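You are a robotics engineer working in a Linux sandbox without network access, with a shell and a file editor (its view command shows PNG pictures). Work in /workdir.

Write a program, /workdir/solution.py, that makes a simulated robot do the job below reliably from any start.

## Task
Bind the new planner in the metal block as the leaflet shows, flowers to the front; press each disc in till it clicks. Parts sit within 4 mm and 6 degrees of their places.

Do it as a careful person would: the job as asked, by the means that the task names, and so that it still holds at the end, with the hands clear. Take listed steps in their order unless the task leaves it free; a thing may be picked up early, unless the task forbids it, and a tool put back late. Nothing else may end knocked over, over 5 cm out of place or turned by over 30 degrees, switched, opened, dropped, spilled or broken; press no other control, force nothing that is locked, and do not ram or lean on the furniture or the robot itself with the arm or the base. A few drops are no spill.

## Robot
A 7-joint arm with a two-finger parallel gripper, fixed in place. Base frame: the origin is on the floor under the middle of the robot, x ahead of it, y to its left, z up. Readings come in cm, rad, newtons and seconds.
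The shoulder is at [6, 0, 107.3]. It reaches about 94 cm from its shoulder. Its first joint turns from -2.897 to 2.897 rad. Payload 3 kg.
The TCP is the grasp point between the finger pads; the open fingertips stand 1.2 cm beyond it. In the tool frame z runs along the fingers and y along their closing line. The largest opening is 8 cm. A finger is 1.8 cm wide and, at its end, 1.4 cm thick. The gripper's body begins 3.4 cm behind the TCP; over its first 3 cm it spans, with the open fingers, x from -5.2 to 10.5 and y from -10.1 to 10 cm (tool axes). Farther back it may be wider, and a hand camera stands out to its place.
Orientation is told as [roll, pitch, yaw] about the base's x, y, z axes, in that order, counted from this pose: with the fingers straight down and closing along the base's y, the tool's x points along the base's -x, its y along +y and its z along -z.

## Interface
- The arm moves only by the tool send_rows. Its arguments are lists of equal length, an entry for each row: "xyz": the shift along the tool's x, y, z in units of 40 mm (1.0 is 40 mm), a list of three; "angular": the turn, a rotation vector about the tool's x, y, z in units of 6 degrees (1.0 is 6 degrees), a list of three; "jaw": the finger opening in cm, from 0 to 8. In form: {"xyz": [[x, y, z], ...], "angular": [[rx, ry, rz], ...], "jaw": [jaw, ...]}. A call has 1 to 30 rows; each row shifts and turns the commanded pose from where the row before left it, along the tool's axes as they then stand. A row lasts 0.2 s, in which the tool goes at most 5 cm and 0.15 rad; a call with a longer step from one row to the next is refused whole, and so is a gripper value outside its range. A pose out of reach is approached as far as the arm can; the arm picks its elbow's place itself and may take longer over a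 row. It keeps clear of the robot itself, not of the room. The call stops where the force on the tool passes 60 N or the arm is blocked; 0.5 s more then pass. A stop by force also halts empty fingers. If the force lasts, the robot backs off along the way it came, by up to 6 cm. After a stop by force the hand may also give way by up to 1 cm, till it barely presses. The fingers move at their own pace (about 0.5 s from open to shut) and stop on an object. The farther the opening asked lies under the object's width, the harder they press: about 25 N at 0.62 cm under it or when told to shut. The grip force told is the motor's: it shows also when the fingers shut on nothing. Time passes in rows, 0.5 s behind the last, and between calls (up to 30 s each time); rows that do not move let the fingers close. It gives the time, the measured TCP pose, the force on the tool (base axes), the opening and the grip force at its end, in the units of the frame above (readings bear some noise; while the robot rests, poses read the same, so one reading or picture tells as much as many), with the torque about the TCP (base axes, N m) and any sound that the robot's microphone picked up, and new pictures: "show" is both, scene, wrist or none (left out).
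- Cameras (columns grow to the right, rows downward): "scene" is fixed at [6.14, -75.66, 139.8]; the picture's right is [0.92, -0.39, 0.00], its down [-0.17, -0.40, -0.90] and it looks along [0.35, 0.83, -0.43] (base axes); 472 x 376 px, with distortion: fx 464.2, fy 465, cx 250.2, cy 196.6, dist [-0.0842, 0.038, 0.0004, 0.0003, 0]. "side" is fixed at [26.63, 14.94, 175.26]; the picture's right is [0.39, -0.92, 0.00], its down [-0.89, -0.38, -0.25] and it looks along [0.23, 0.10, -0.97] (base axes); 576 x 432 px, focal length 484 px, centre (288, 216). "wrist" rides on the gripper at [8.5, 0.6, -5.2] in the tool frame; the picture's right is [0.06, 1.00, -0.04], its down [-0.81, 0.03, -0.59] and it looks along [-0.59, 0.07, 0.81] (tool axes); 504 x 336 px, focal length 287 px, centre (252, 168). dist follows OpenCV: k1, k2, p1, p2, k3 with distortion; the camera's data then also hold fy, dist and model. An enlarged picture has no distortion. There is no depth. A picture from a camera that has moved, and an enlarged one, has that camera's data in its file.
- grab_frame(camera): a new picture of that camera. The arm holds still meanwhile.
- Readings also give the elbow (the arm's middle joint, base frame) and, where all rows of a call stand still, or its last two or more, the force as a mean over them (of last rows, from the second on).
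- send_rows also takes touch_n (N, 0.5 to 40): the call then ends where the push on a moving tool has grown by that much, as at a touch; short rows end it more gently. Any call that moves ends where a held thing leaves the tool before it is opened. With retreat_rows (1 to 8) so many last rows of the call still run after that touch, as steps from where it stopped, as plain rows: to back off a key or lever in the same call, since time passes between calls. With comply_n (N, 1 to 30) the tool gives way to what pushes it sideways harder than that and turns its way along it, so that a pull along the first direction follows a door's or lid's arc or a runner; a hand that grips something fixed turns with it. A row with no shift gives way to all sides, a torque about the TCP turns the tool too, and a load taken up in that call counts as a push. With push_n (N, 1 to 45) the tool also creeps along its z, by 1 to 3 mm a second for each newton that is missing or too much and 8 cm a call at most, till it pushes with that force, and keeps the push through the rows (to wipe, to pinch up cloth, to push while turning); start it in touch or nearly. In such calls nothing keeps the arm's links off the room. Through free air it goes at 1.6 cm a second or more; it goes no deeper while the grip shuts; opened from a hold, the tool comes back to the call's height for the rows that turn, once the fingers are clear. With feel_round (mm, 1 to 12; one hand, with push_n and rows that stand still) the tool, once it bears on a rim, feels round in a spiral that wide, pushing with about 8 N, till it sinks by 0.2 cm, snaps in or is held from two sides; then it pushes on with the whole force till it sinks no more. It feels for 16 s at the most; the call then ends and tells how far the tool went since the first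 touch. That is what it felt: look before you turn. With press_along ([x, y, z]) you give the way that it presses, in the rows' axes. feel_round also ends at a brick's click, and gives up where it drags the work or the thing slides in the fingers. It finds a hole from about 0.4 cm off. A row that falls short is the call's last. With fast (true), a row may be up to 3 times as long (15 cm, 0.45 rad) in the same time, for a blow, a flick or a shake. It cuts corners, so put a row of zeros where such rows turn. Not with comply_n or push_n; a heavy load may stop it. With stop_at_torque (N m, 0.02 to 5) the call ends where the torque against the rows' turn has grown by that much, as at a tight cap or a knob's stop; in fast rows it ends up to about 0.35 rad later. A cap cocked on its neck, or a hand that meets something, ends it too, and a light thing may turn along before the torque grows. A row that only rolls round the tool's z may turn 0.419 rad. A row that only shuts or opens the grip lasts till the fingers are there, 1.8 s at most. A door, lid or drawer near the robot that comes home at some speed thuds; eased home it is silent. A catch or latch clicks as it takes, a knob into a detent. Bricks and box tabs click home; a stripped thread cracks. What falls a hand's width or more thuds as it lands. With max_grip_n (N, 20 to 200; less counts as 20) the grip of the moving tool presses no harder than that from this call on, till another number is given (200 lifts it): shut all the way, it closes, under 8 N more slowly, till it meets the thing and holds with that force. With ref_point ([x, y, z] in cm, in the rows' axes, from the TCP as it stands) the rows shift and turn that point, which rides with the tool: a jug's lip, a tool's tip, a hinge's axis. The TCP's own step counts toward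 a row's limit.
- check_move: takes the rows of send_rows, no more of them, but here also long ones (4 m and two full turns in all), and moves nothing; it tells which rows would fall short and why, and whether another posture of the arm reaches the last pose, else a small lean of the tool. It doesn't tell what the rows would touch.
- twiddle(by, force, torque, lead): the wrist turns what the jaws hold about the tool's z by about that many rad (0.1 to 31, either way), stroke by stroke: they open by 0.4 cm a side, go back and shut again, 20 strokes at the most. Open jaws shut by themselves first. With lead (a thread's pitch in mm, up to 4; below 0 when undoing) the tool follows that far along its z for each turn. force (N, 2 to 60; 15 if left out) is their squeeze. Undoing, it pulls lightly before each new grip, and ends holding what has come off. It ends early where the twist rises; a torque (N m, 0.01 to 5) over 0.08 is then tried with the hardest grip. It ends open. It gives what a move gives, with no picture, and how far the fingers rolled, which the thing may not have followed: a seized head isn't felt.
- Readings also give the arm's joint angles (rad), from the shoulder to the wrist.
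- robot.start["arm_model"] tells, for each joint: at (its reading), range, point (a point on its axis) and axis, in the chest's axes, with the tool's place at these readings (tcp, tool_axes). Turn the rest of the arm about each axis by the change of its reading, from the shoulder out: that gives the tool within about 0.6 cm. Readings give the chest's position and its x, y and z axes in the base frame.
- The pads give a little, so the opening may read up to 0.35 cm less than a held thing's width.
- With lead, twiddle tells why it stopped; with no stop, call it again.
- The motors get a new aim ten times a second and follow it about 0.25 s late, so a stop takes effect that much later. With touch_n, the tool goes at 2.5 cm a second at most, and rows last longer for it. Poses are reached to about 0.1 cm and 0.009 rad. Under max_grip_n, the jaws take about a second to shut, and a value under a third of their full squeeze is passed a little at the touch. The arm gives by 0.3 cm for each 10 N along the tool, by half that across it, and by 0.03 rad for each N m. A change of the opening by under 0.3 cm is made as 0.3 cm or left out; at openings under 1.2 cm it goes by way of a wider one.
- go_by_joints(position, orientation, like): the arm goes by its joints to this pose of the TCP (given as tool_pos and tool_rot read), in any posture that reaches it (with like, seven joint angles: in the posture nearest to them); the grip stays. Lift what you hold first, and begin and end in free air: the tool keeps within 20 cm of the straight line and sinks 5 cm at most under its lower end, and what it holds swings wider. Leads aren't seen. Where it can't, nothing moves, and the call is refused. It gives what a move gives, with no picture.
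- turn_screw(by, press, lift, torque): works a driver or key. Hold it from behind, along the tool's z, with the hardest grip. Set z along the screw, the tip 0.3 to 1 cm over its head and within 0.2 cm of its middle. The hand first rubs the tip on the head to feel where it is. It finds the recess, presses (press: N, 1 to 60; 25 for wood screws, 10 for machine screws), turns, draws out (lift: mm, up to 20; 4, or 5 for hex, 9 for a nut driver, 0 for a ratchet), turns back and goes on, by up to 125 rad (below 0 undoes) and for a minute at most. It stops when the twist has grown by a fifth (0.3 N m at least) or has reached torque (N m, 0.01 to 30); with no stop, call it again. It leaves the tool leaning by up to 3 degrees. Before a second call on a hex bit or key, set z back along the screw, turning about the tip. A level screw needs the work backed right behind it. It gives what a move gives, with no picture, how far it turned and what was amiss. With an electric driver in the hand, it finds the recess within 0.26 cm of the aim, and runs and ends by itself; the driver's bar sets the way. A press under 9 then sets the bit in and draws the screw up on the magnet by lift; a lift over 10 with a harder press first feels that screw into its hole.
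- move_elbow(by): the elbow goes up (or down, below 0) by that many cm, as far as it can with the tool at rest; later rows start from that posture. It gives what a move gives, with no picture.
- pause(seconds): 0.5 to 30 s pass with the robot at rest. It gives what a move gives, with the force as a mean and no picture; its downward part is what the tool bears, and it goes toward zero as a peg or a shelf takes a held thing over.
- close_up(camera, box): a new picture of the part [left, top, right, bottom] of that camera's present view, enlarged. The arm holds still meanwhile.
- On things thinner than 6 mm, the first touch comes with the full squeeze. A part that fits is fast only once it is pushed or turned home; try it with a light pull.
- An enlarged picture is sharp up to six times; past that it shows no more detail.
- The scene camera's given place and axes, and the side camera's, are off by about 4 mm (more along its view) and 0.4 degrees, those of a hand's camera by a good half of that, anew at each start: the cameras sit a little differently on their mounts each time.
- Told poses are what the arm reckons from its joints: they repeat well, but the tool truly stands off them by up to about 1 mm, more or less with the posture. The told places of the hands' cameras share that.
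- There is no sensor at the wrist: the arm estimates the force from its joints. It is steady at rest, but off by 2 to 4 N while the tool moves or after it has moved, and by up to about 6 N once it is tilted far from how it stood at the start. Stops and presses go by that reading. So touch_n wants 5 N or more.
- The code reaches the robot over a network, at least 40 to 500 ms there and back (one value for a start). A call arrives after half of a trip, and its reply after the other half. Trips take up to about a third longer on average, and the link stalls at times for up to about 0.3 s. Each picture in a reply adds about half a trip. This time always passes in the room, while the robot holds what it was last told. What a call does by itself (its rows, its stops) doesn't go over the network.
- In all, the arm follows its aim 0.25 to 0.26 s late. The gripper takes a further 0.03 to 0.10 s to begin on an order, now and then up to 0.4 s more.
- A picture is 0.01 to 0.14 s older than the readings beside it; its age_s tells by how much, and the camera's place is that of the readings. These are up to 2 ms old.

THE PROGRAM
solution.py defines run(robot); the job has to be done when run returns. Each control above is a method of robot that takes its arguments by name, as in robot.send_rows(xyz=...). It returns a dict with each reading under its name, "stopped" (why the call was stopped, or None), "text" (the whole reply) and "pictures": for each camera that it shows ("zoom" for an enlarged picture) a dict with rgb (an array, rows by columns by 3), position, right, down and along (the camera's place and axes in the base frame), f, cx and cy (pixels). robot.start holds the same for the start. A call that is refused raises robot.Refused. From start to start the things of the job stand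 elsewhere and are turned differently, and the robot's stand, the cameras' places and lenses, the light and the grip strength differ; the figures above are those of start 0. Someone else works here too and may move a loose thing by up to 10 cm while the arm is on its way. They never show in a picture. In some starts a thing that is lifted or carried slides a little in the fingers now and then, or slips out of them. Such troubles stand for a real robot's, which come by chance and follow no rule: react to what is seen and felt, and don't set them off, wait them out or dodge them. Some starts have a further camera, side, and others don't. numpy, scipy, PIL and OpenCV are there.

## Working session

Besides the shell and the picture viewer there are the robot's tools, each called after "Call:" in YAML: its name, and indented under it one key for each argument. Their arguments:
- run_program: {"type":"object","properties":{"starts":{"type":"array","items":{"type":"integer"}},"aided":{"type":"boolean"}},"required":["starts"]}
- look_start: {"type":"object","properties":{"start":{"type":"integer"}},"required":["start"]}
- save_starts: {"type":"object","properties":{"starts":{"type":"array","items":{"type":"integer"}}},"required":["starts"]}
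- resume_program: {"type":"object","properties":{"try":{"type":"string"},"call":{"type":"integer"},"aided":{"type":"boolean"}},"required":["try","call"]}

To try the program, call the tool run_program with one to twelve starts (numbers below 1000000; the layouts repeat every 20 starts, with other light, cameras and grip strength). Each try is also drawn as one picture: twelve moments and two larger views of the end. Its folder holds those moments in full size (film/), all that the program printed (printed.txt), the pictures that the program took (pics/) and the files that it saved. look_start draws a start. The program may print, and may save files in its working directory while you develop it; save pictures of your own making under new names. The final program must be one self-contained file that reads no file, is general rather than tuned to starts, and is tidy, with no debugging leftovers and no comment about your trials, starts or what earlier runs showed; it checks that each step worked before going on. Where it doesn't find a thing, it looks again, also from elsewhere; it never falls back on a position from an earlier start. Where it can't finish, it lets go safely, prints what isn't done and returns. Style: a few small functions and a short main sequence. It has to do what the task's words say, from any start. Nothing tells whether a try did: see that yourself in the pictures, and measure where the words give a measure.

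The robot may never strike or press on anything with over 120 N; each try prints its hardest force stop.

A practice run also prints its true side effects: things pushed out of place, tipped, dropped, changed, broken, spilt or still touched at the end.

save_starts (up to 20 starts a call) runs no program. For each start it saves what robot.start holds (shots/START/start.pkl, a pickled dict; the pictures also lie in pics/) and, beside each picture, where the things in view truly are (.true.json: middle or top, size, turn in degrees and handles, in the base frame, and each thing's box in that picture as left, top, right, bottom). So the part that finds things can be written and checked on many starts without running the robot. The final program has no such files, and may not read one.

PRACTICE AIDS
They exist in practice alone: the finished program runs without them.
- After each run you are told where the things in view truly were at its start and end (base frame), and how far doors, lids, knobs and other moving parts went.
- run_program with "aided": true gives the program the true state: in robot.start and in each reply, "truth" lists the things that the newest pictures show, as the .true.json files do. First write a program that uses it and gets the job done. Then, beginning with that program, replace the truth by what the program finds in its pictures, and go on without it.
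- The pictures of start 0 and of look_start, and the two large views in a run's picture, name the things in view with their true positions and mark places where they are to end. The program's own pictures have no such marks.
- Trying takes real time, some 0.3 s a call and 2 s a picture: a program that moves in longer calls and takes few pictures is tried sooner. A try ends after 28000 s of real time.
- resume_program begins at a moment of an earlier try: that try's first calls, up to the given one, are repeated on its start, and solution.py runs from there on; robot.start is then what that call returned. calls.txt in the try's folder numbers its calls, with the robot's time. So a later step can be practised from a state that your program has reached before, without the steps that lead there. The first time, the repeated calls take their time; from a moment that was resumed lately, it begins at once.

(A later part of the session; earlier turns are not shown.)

View /workdir/v/side0.png

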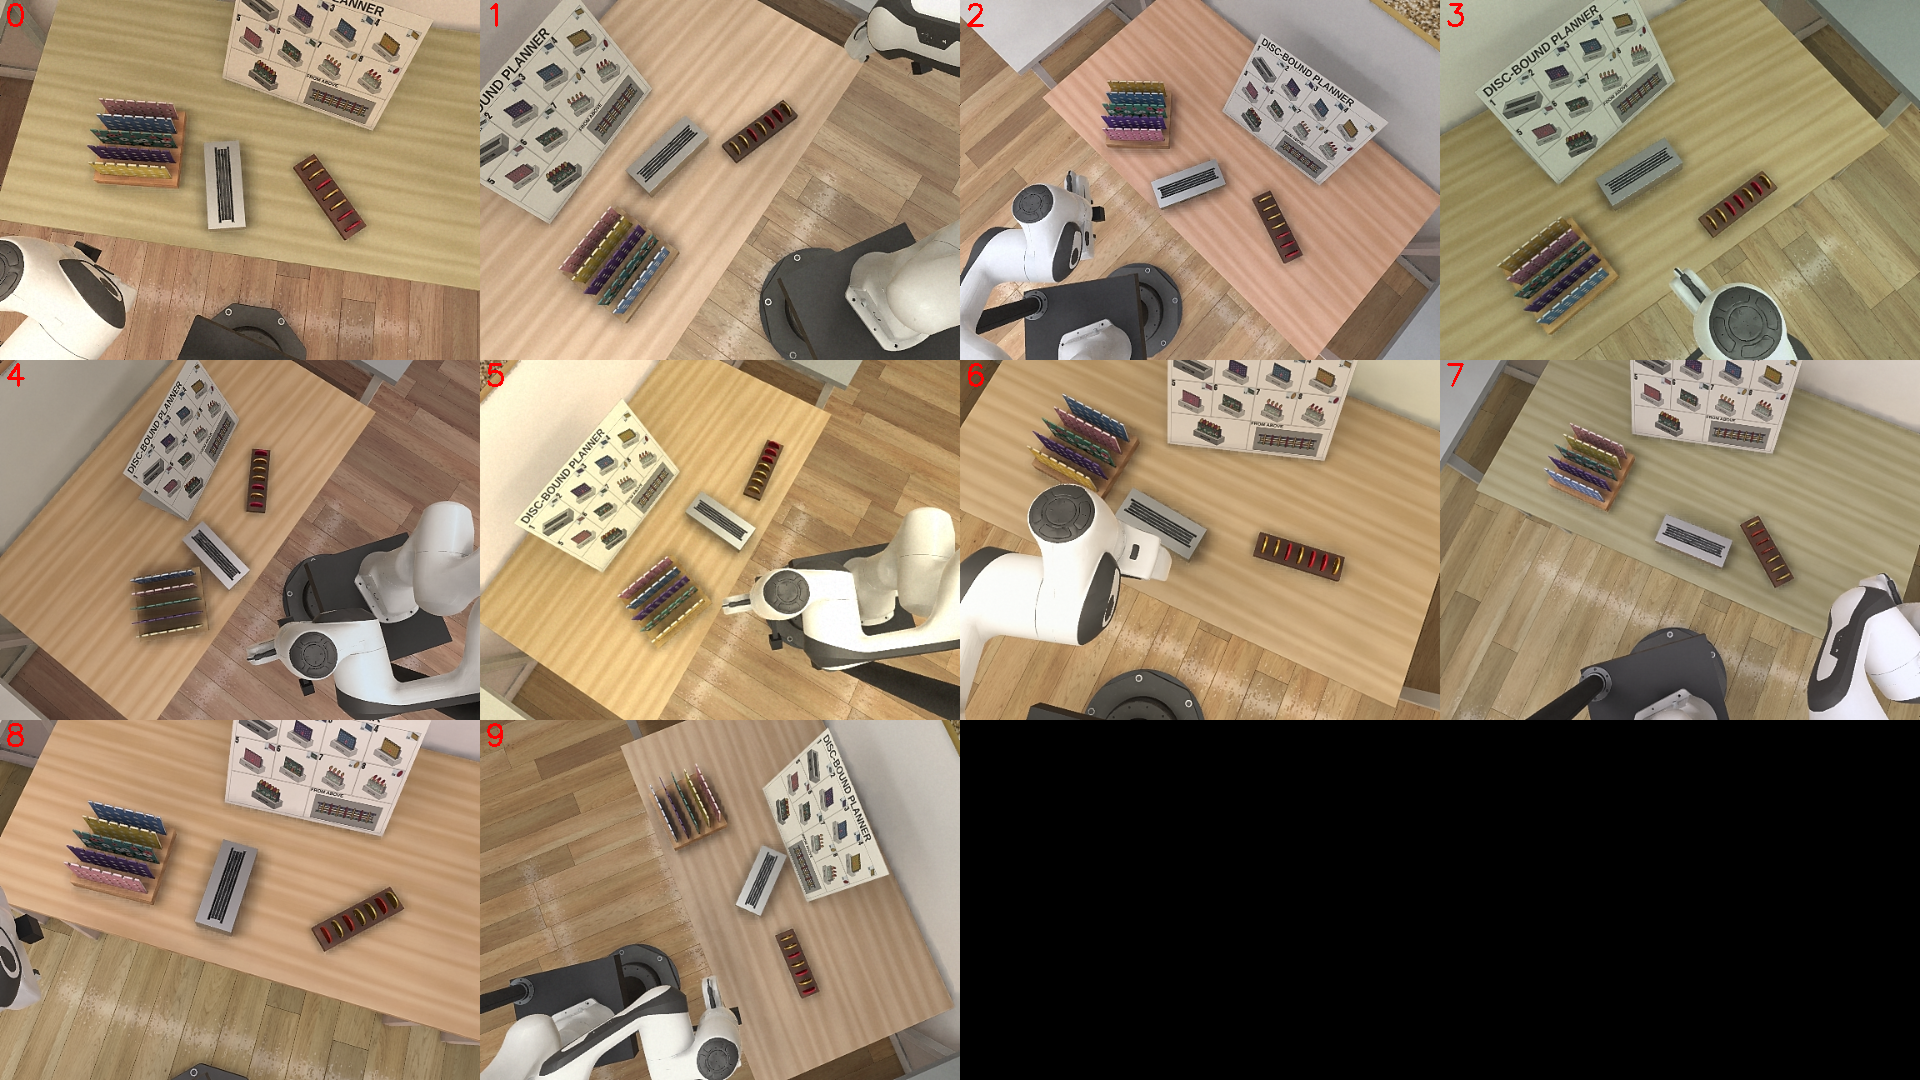

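View /workdir/v/side1.png

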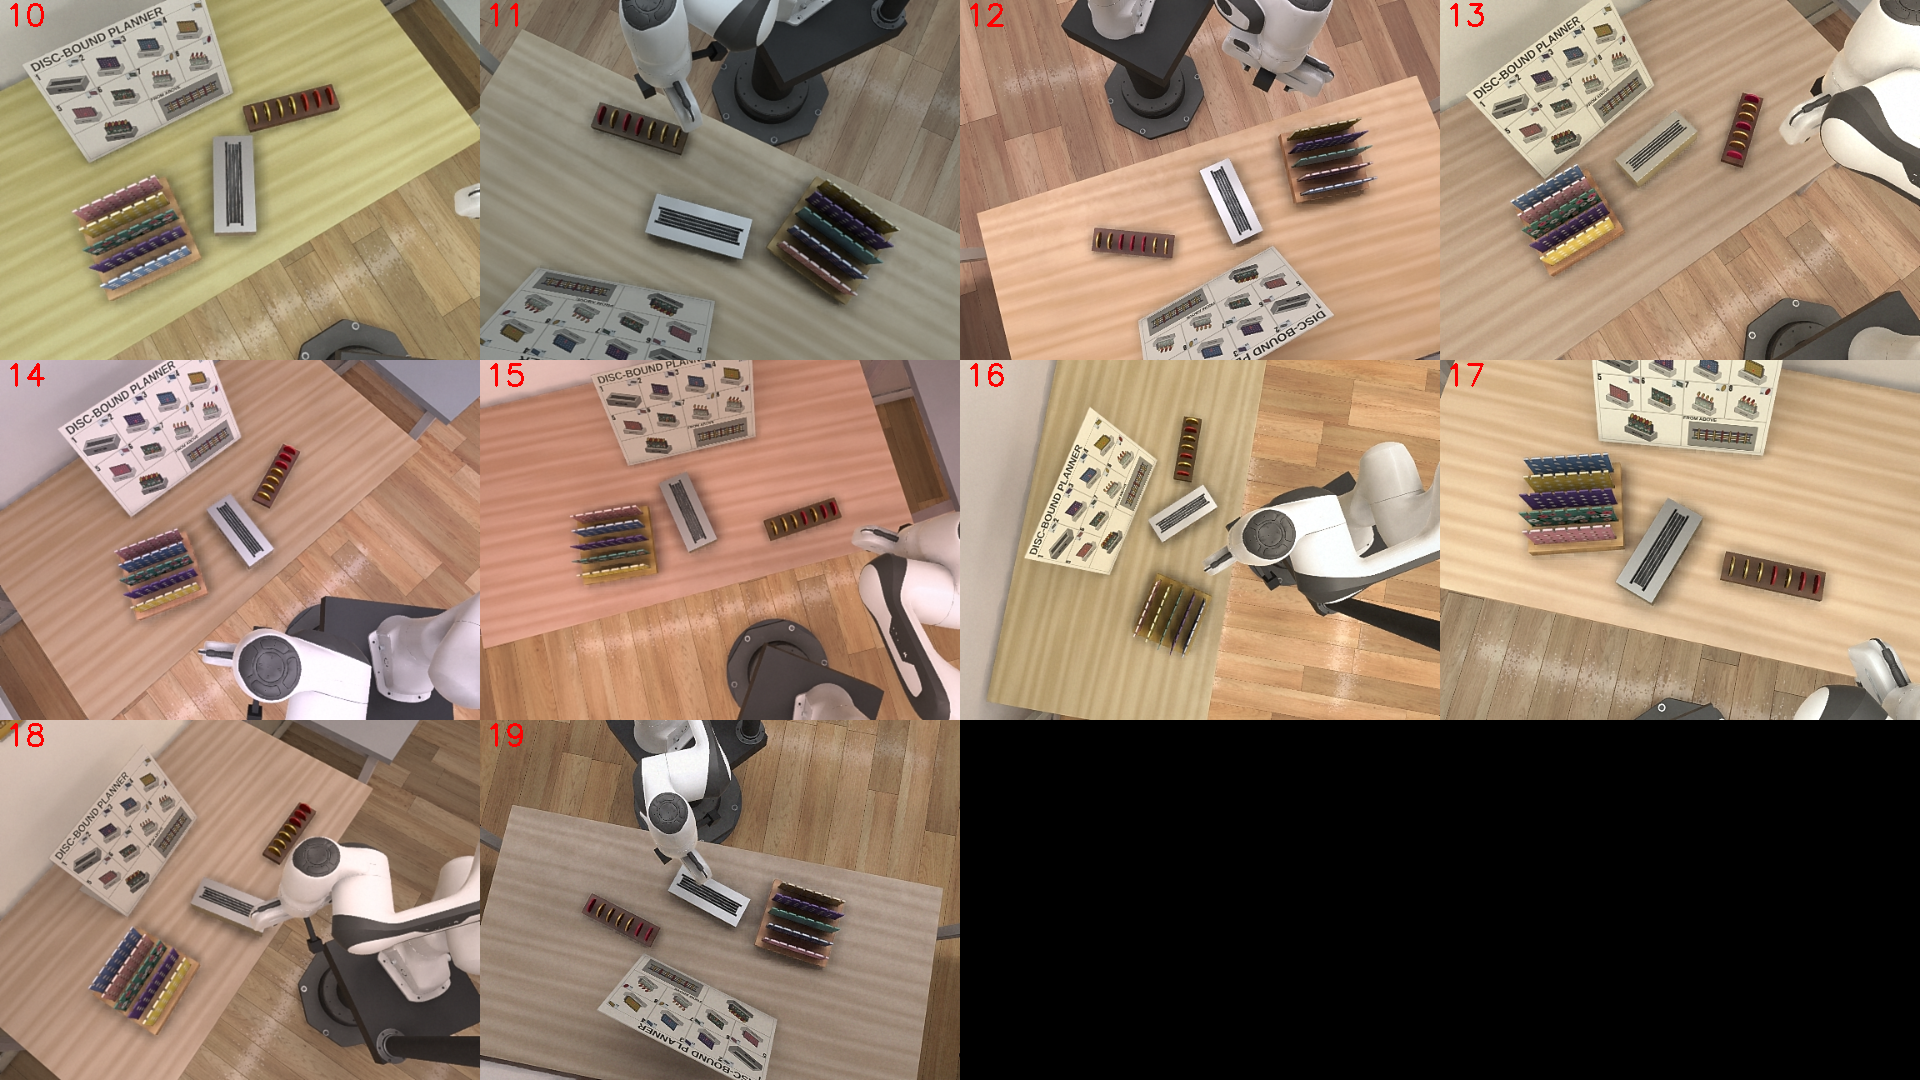

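View /workdir/v/scene0.png

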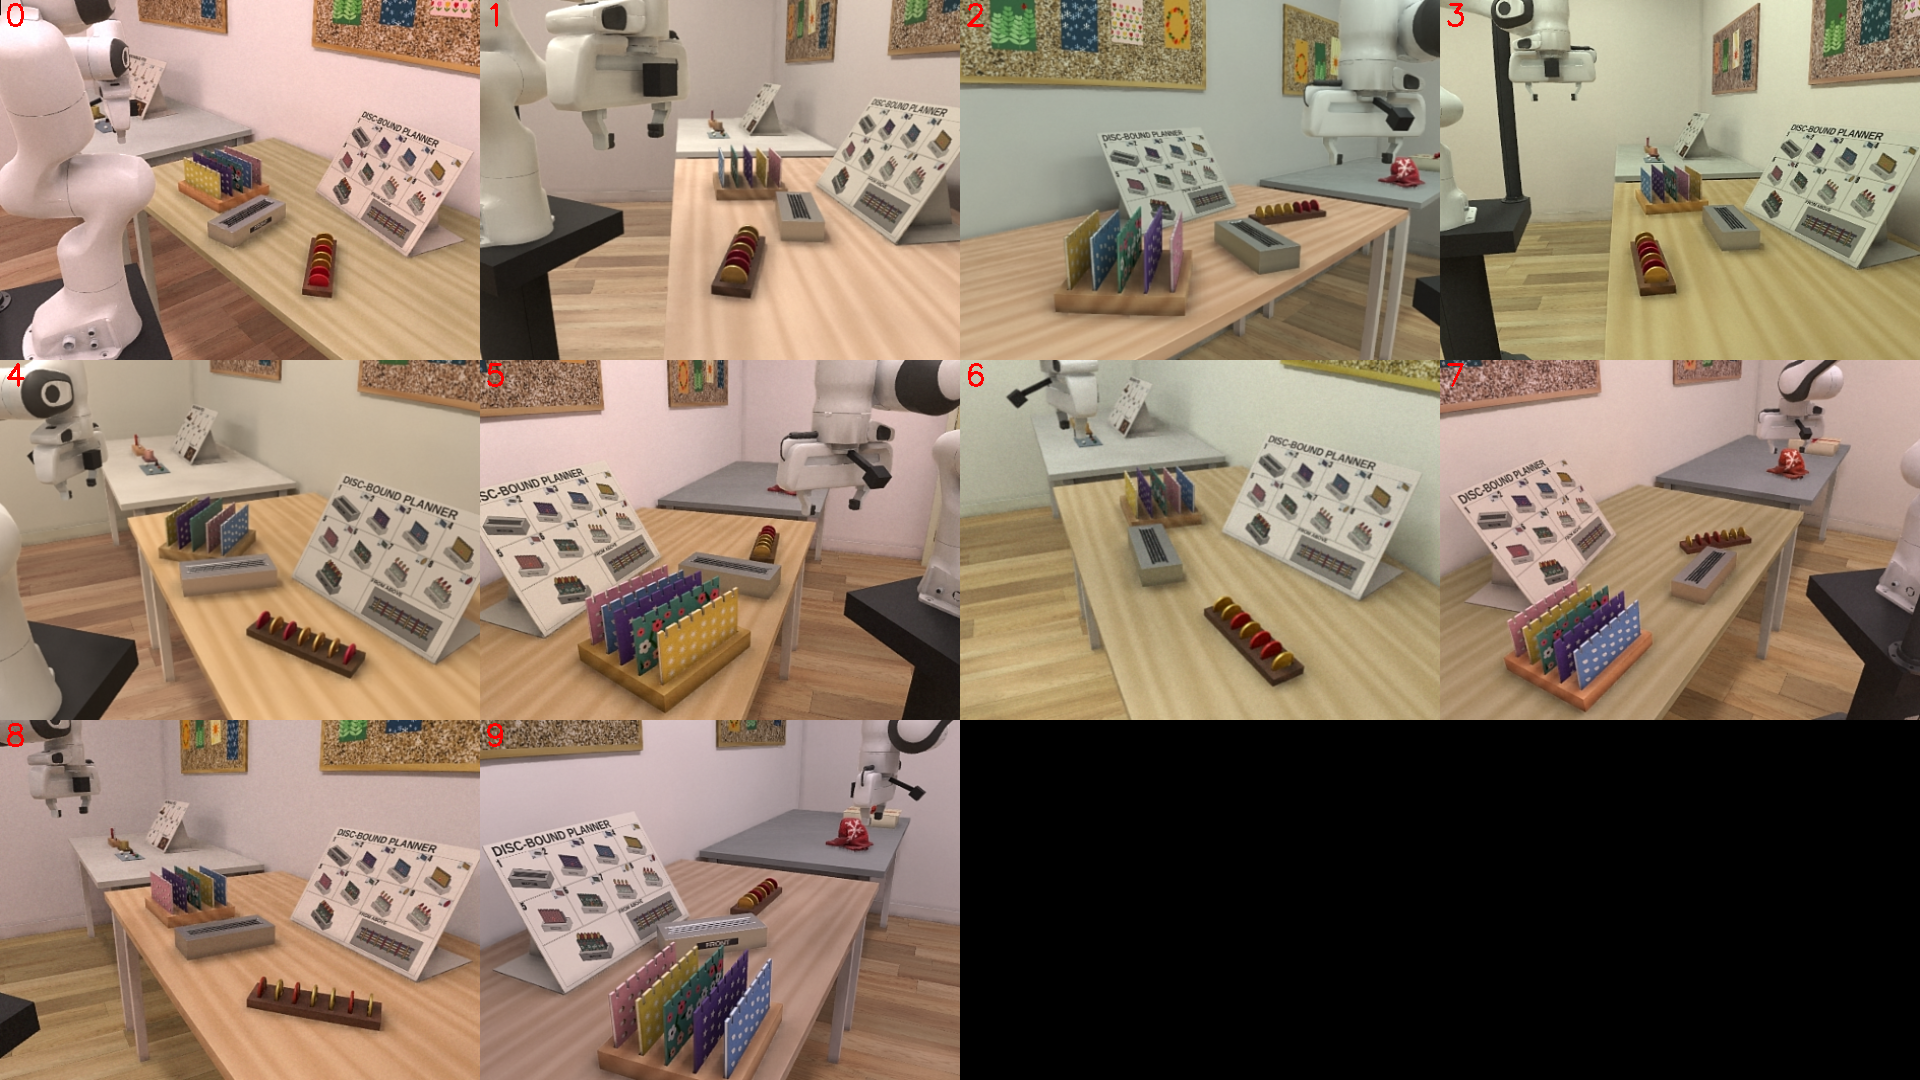

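View /workdir/v/scene1.png

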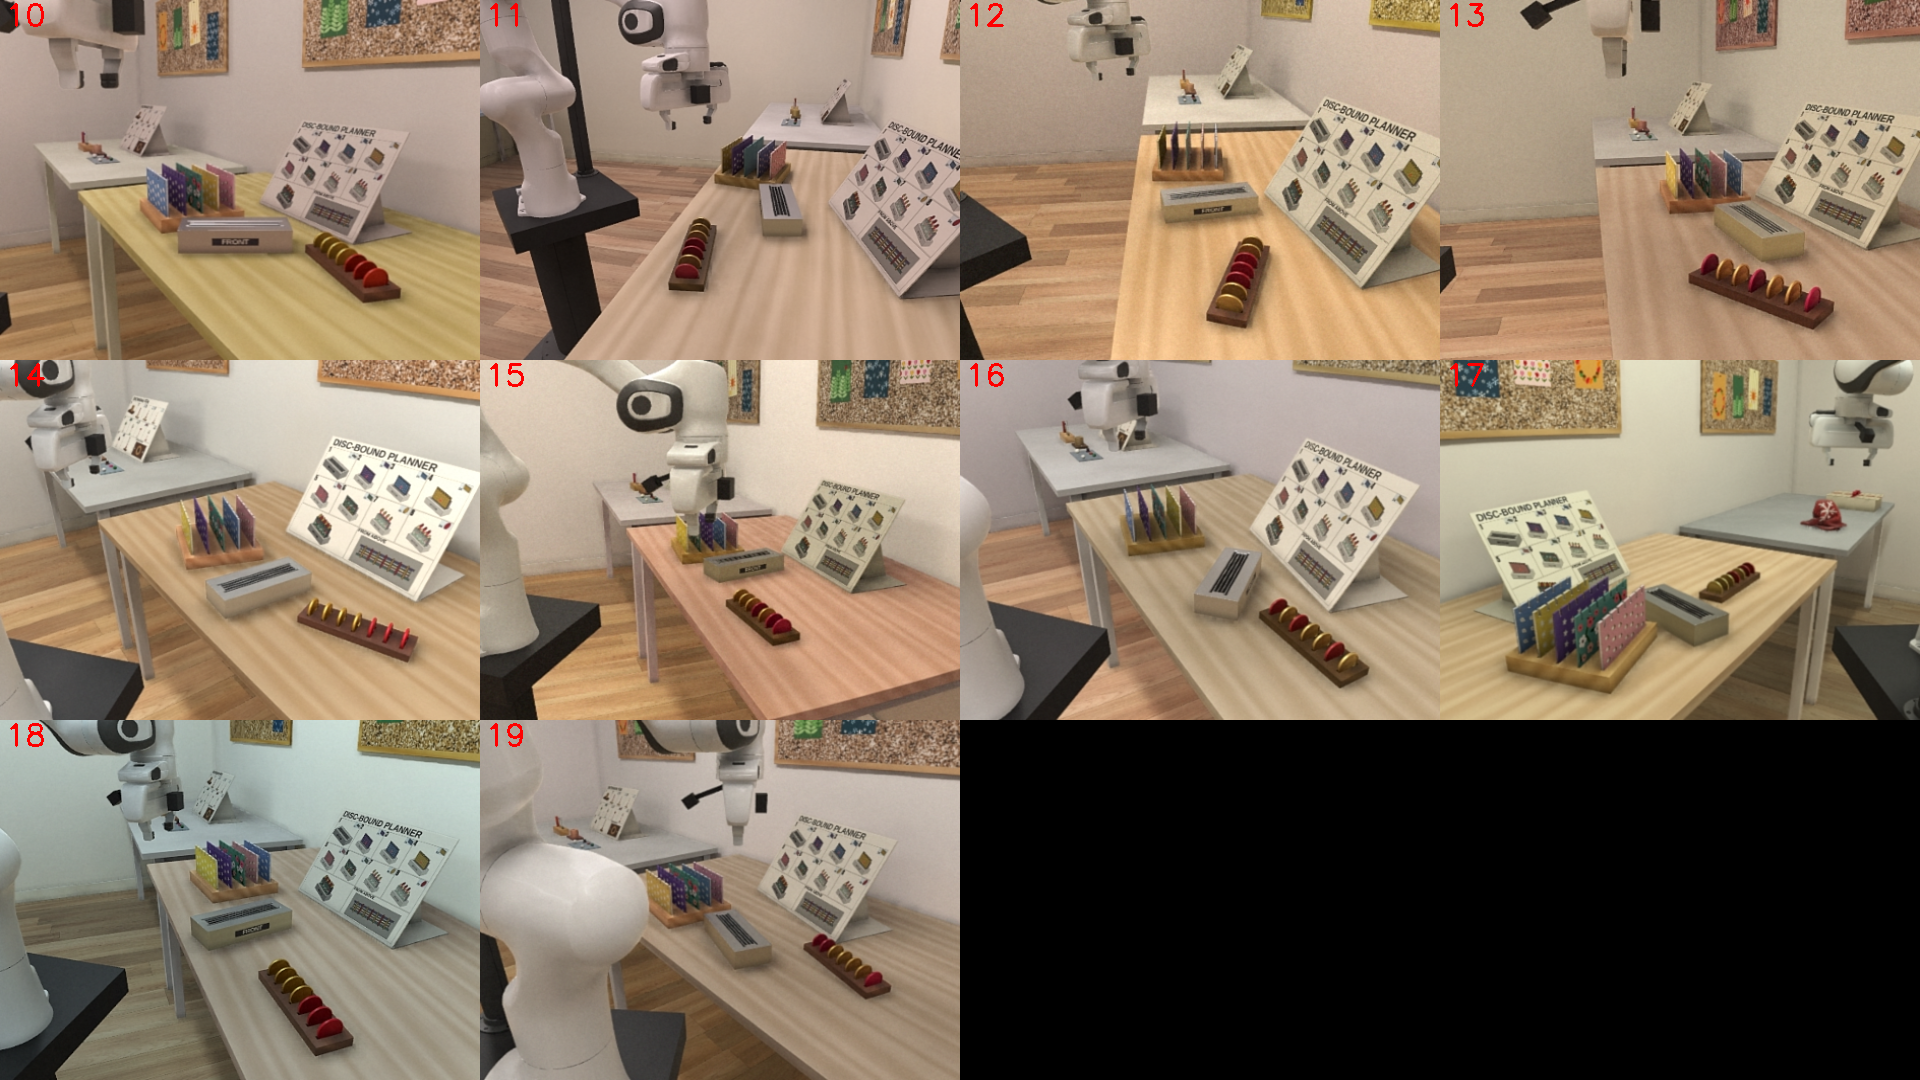

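```bash
cd /workdir; python3 -c "
import json,glob
for i in range(20):
    T={}
    best=None
    for c in ['side','scene','wrist']:
        t=json.load(open(f'shots/{i}/pics/000_{c}.true.json'))['things']
        if best is None or len(t)>len(best): best=t
    out=[]
    seen=set()
    for t in best:
        if t['name'] in seen: continue
        seen.add(t['name'])
        n=t['name']
        if n in('binding block','page rack'): out.append(f\"{n.split()[1]} {t['centre']} {t['size']} y{t['yaw']}\")
        elif n=='binding disc': out.append(f\"disc {t['centre']} {t['size']} y{t['yaw']} t{t['tilt']}\")
        else: out.append(f\"{n[:2]} y{int(t['yaw'])}\"+(str(t['size']) if n[:2] in ('fr','pi') else ''))
    print(i,' | '.join(out).replace(', ',','))
"
cat > solution.py <<'E'
import numpy as np
def run(robot):
    for cam,box in [('side',[265,0,525,160]),('side',[350,75,480,165]),('side',[225,160,325,290]),('side',[100,110,230,230]),('side',[345,180,445,290]),
                    ('scene',[305,110,472,275]),('scene',[200,195,290,265]),('scene',[170,145,270,225]),('scene',[285,235,345,315])]:
        r=robot.close_up(camera=cam,box=box)
        p=r['pictures']['zoom']
        print(r['text'],{a:(b if a!='rgb' else b.shape) for a,b in p.items()})
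E
```

```text
0 block [47.8,27.6,76.8] [22.0,9.0,5.0] y27.0 | fr y-71[19.0,0.3,12.4] | pi y109[17.8,0.5,11.7] | ye y109 | bl y109 | ba y-71 | disc [61.3,9.8,77.0] [0.4,4.4,4.4] y-124.0 t4 | rack [49.1,51.6,76.0] [21.0,20.0,3.4] y-71.0
1 block [55.2,35.2,75.7] [21.1,8.6,4.8] y113.0 | fr y-59[18.2,0.3,11.9] | pi y121[17.0,0.5,11.2] | ye y121 | bl y121 | ba y-59 | disc [55.5,1.4,75.9] [0.4,4.2,4.2] y104.0 t7 | di y-75
2 block [38.2,48.1,76.1] [23.2,9.5,5.3] y12.0 | fr y-10[20.1,0.3,13.1] | pi y-10[18.8,0.5,12.4] | ye y-10 | bl y170 | ba y-10 | disc [62.9,39.3,76.3] [0.5,4.6,4.6] y-74.0 t4
3 block [30.0,75.0,76.0] [21.4,8.8,4.9] y173.0 | fr y0[18.5,0.3,12.1] | pi y0[17.3,0.5,11.4] | ye y0 | bl y180 | ba y0 | disc [35.4,52.8,76.2] [0.4,4.3,4.3] y176.0 t0
4 block [26.6,49.0,75.7] [21.7,8.9,4.9] y-153.0 | fr y-98[18.8,0.3,12.2] | pi y82[17.6,0.5,11.6] | ye y82 | bl y82 | ba y-98 | disc [53.2,25.8,75.9] [0.4,4.3,4.3] y160.0 t0 | rack [16.3,66.5,74.9] [20.7,19.7,3.4] y-98.0
5 block [33.1,43.6,75.6] [23.0,9.4,5.2] y44.0 | fr y-60[19.9,0.3,13.0] | pi y120[18.6,0.5,12.2] | ye y120 | bl y120 | ba y-60 | disc [42.8,29.8,75.8] [0.5,4.6,4.6] y-34.0 t4 | rack [9.9,65.6,74.8] [22.0,20.9,3.6] y-60.0
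6 block [65.0,3.2,75.7] [21.4,8.8,4.9] y73.0 | fr y-105[18.5,0.3,12.1] | pi y-105[17.3,0.5,11.4] | ye y75 | bl y-105 | ba y-105 | disc [66.3,-22.9,75.9] [0.4,4.3,4.3] y87.0 t0
7 block [20.1,47.7,75.5] [20.6,8.4,4.7] y142.0 | fr y-40[17.8,0.3,11.6] | pi y140[16.7,0.5,11.0] | ye y140 | bl y140 | ba y-40 | disc [41.9,31.0,75.7] [0.4,4.1,4.1] y102.0 t0 | di y-78
8 block [39.4,57.0,77.4] [21.5,8.8,4.9] y-134.0 | fr y-41[18.6,0.3,12.1] | pi y139[17.4,0.5,11.4] | ye y-41 | bl y-41 | ba y-41 | disc [57.9,36.3,77.6] [0.4,4.3,4.3] y1.0 t0 | rack [20.4,75.9,76.6] [20.5,19.6,3.3] y-41.0
9 block [70.9,35.0,75.6] [22.2,9.1,5.1] y-127.0 | fr y-78[19.2,0.3,12.5] | pi y102[18.0,0.5,11.8] | ye y102 | bl y102 | ba y-78 | disc [74.9,14.3,75.8] [0.4,4.4,4.4] y-81.0 t4 | di y-81
10 block [50.9,48.6,77.0] [23.0,9.4,5.2] y7.0 | fr y-59[19.8,0.3,13.0] | pi y121[18.6,0.5,12.2] | ye y-59 | bl y-59 | ba y-59 | disc [69.2,45.4,77.2] [0.5,4.6,4.6] y-69.0 t4
11 block [51.2,44.7,76.9] [22.4,9.1,5.1] y-42.0 | fr y-63[19.3,0.3,12.6] | pi y117[18.1,0.5,11.9] | ye y117 | bl y117 | ba y-63 | disc [46.5,23.3,77.1] [0.4,4.5,4.5] y-44.0 t4 | di y-44
12 block [38.3,55.2,77.0] [21.1,8.6,4.8] y53.0 | fr y-50[18.2,0.3,11.9] | pi y-50[17.1,0.5,11.2] | ye y130 | bl y-50 | ba y-50 | disc [57.0,46.0,77.2] [0.4,4.2,4.2] y114.0 t0 | rack [16.4,72.4,76.2] [20.2,19.2,3.3] y-50.0
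13 block [73.4,21.4,76.6] [20.4,8.4,4.6] y105.0 | fr y-85[17.6,0.3,11.5] | pi y-85[16.5,0.5,10.9] | ye y95 | bl y-85 | ba y-85 | disc [72.7,-5.5,76.8] [0.4,4.1,4.1] y134.0 t0 | di y-46
14 block [32.3,48.6,76.2] [21.7,8.9,4.9] y-137.0 | fr y-62[18.7,0.3,12.2] | pi y118[17.6,0.5,11.5] | ye y118 | bl y118 | ba y-62 | disc [44.5,42.4,76.4] [0.4,4.3,4.3] y159.0 t0 | rack [16.8,69.1,75.4] [20.7,19.7,3.4] y-62.0
15 block [43.6,56.0,75.6] [21.7,8.9,4.9] y45.0 | fr y-60[18.7,0.3,12.2] | pi y120[17.5,0.5,11.5] | ye y120 | bl y120 | ba y-60 | disc [48.3,31.1,75.8] [0.4,4.3,4.3] y129.0 t0 | di y-51
16 block [33.9,42.4,76.5] [21.2,8.7,4.8] y90.0 | fr y-56[18.3,0.3,12.0] | pi y124[17.2,0.5,11.3] | ye y-56 | bl y-56 | ba y-56 | disc [54.1,27.0,76.7] [0.4,4.2,4.2] y-42.0 t0 | rack [8.4,62.8,75.7] [20.3,19.3,3.3] y-56.0
17 block [17.8,56.1,77.3] [22.3,9.1,5.1] y38.0 | fr y-18[19.2,0.3,12.6] | pi y162[18.0,0.5,11.8] | ye y-18 | bl y-18 | ba y-18 | disc [31.3,47.1,77.5] [0.4,4.5,4.5] y-34.0 t4 | di y-34
18 block [35.7,44.1,77.4] [23.1,9.4,5.2] y46.0 | fr y-51[19.9,0.3,13.0] | pi y-51[18.7,0.5,12.3] | ye y129 | bl y-51 | ba y-51 | disc [48.5,25.0,77.6] [0.5,4.6,4.6] y-55.0 t4
19 block [24.2,49.9,75.8] [21.7,8.9,4.9] y114.0 | fr y-55[18.8,0.3,12.3] | pi y125[17.6,0.5,11.6] | ye y125 | bl y125 | ba y-55 | disc [49.8,37.1,76.0] [0.4,4.3,4.3] y-64.0 t0 | di y-64
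```

Call:
run_program:
  starts: [0]

```text
start 0: the program ran to its end; ended at 3 s after 9 calls; force stops 0; side effects: none; picture: runs/002_start0/film.png
truly, at the start (base frame, cm): binding block middle [47.8, 27.6, 76.8], turned 27.0 degrees; front cover middle [49.0, 51.6, 81.1], turned -71.0 degrees; pink section middle [56.7, 54.2, 80.7], turned 109.0 degrees; yellow section middle [41.5, 49.0, 80.7], turned 109.0 degrees; blue section middle [52.9, 52.9, 80.7], turned 109.0 degrees; back cover middle [45.2, 50.3, 81.1], turned -71.0 degrees; binding disc middle [61.3, 9.8, 77.0], turned -124.0 degrees; binding disc middle [57.8, 4.7, 77.0], turned -124.0 degrees; binding disc middle [59.5, 7.2, 77.0], turned -124.0 degrees; binding disc middle [52.5, -3.0, 77.0], turned -124.0 degrees; binding disc middle [54.3, -0.4, 77.0], turned -124.0 degrees; binding disc middle [50.8, -5.6, 77.0], turned -126.0 degrees; binding disc middle [56.0, 2.1, 77.0], turned -124.0 degrees; page rack middle [49.1, 51.6, 76.0], turned -71.0 degrees
truly, at the end (base frame, cm): binding block middle [47.8, 27.6, 76.8], turned 27.0 degrees; front cover middle [49.0, 51.6, 81.1], turned -71.0 degrees; pink section middle [56.7, 54.2, 80.7], turned 109.0 degrees; yellow section middle [41.5, 49.0, 80.7], turned 109.0 degrees; blue section middle [52.9, 52.9, 80.7], turned 109.0 degrees; back cover middle [45.2, 50.3, 81.1], turned -71.0 degrees; binding disc middle [61.3, 9.8, 77.0], turned -124.0 degrees; binding disc middle [57.8, 4.7, 77.0], turned -124.0 degrees; binding disc middle [59.5, 7.2, 77.0], turned -124.0 degrees; binding disc middle [52.5, -3.0, 77.0], turned -124.0 degrees; binding disc middle [54.3, -0.4, 77.0], turned -124.0 degrees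; binding disc middle [50.8, -5.6, 77.0], turned -126.0 degrees; binding disc middle [56.0, 2.1, 77.0], turned -124.0 degrees; page rack middle [49.1, 51.6, 76.0], turned -71.0 degrees
f': 1072.7, 'cx': 51.0, 'cy': 478.5, 'age_s': 0.054, 'rgb': (432, 576, 3)}
4.43 times; it has an f, cx and cy of its own {'position': array([ 26.63,  14.94, 175.26]), 'right': array([ 0.3874, -0.9219,  0.    ]), 'down': array([-0.8926, -0.3751, -0.2503]), 'along': array([ 0.2308,  0.097 , -0.9682]), 'f': 2145.4, 'cx': -274.7, 'cy': 641.4, 'age_s': 0.038, 'rgb': (432, 576, 3)}
3.32 times; it has an f, cx and cy of its own {'position': array([ 26.63,  14.94, 175.26]), 'right': array([ 0.3874, -0.9219,  0.    ]), 'down': array([-0.8926, -0.3751, -0.2503]), 'along': array([ 0.2308,  0.097 , -0.9682]), 'f': 1609.1, 'cx': 331.2, 'cy': 186.1, 'age_s': 0.045, 'rgb': (432, 576, 3)}
3.60 times; it has an f, cx and cy of its own {'position': array([ 26.63,  14.94, 175.26]), 'right': array([ 0.3874, -0.9219,  0.    ]), 'down': array([-0.8926, -0.3751, -0.2503]), 'along': array([ 0.2308,  0.097 , -0.9682]), 'f': 1743.2, 'cx': 730.8, 'cy': 381.6, 'age_s': 0.04, 'rgb': (432, 576, 3)}
3.93 times; it has an f, cx and cy of its own {'position': array([ 26.63,  14.94, 175.26]), 'right': array([ 0.3874, -0.9219,  0.    ]), 'down': array([-0.8926, -0.3751, -0.2503]), 'along': array([ 0.2308,  0.097 , -0.9682]), 'f': 1901.6, 'cx': -132.2, 'cy': 141.4, 'age_s': 0.024, 'rgb': (432, 576, 3)}
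2.24 times; it has an f, cx and cy of its own {'position': array([  6.14, -75.66, 139.8 ]), 'right': array([ 0.9218, -0.3876,  0.    ]), 'down': array([-0.1683, -0.4004, -0.9008]), 'along': array([ 0.3491,  0.8304, -0.4343]), 'f': 1039.5, 'cx': -78.9, 'cy': 197.6, 'age_s': 0.041, 'rgb': (376, 472, 3)}
5.23 times; it has an f, cx and cy of its own {'position': array([  6.14, -75.66, 139.8 ]), 'right': array([ 0.9218, -0.3876,  0.    ]), 'down': array([-0.1683, -0.4004, -0.9008]), 'along': array([ 0.3491,  0.8304, -0.4343]), 'f': 2428.4, 'cx': 263.1, 'cy': 13.1, 'age_s': 0.049, 'rgb': (376, 472, 3)}
4.70 times; it has an f, cx and cy of its own {'position': array([  6.14, -75.66, 139.8 ]), 'right': array([ 0.9218, -0.3876,  0.    ]), 'down': array([-0.1683, -0.4004, -0.9008]), 'along': array([ 0.3491,  0.8304, -0.4343]), 'f': 2181.1, 'cx': 378.5, 'cy': 242.8, 'age_s': 0.033, 'rgb': (376, 472, 3)}
4.66 times; it has an f, cx and cy of its own {'position': array([  6.14, -75.66, 139.8 ]), 'right': array([ 0.9218, -0.3876,  0.    ]), 'down': array([-0.1683, -0.4004, -0.9008]), 'along': array([ 0.3491,  0.8304, -0.4343]), 'f': 2162.3, 'cx': -67.8, 'cy': -178.7, 'age_s': 0.047, 'rgb': (376, 472, 3)}
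```

```bash
cd /workdir; ls -R runs/002_start0 | head -60; cat > mont.py <<'E'
import sys,cv2,numpy as np
# usage: mont.py out cols w files...
out,cols,w=sys.argv[1],int(sys.argv[2]),int(sys.argv[3])
ims=[]
for f in sys.argv[4:]:
    im=cv2.imread(f); h=int(im.shape[0]*w/im.shape[1]); im=cv2.resize(im,(w,h),interpolation=cv2.INTER_CUBIC if w>im.shape[1] else cv2.INTER_AREA)
    p=f.split('/'); cv2.putText(im,(p[1][:14]+' ' if len(p)>2 else '')+p[-1][:-4],(3,14),0,.45,(0,0,255),1); ims.append(im)
H=max(i.shape[0] for i in ims)
ims=[np.pad(i,((0,H-i.shape[0]),(0,0),(0,0))) for i in ims]
while len(ims)%cols: ims.append(ims[0]*0)
cv2.imwrite(out,np.vstack([np.hstack(ims[r:r+cols]) for r in range(0,len(ims),cols)]))
E
python3 mont.py v/m.png 3 640 runs/002_start0/pics/*zoom*.png
```

```text
runs/002_start0:
calls.txt
film
film.png
pics
printed.txt
solution.py

runs/002_start0/film:
00_0s.png
01_0s.png
02_0s.png
03_0s.png
04_0s.png
05_0s.png
06_3s.png
07_3s.png
08_3s.png
09_3s.png
10_3s.png
11_3s.png

runs/002_start0/pics:
000_scene.json
000_scene.png
000_side.json
000_side.png
000_wrist.json
000_wrist.png
001_zoom.json
001_zoom.png
002_zoom.json
002_zoom.png
003_zoom.json
003_zoom.png
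004_zoom.json
004_zoom.png
005_zoom.json
005_zoom.png
006_zoom.json
006_zoom.png
007_zoom.json
007_zoom.png
008_zoom.json
008_zoom.png
009_zoom.json
009_zoom.png
```

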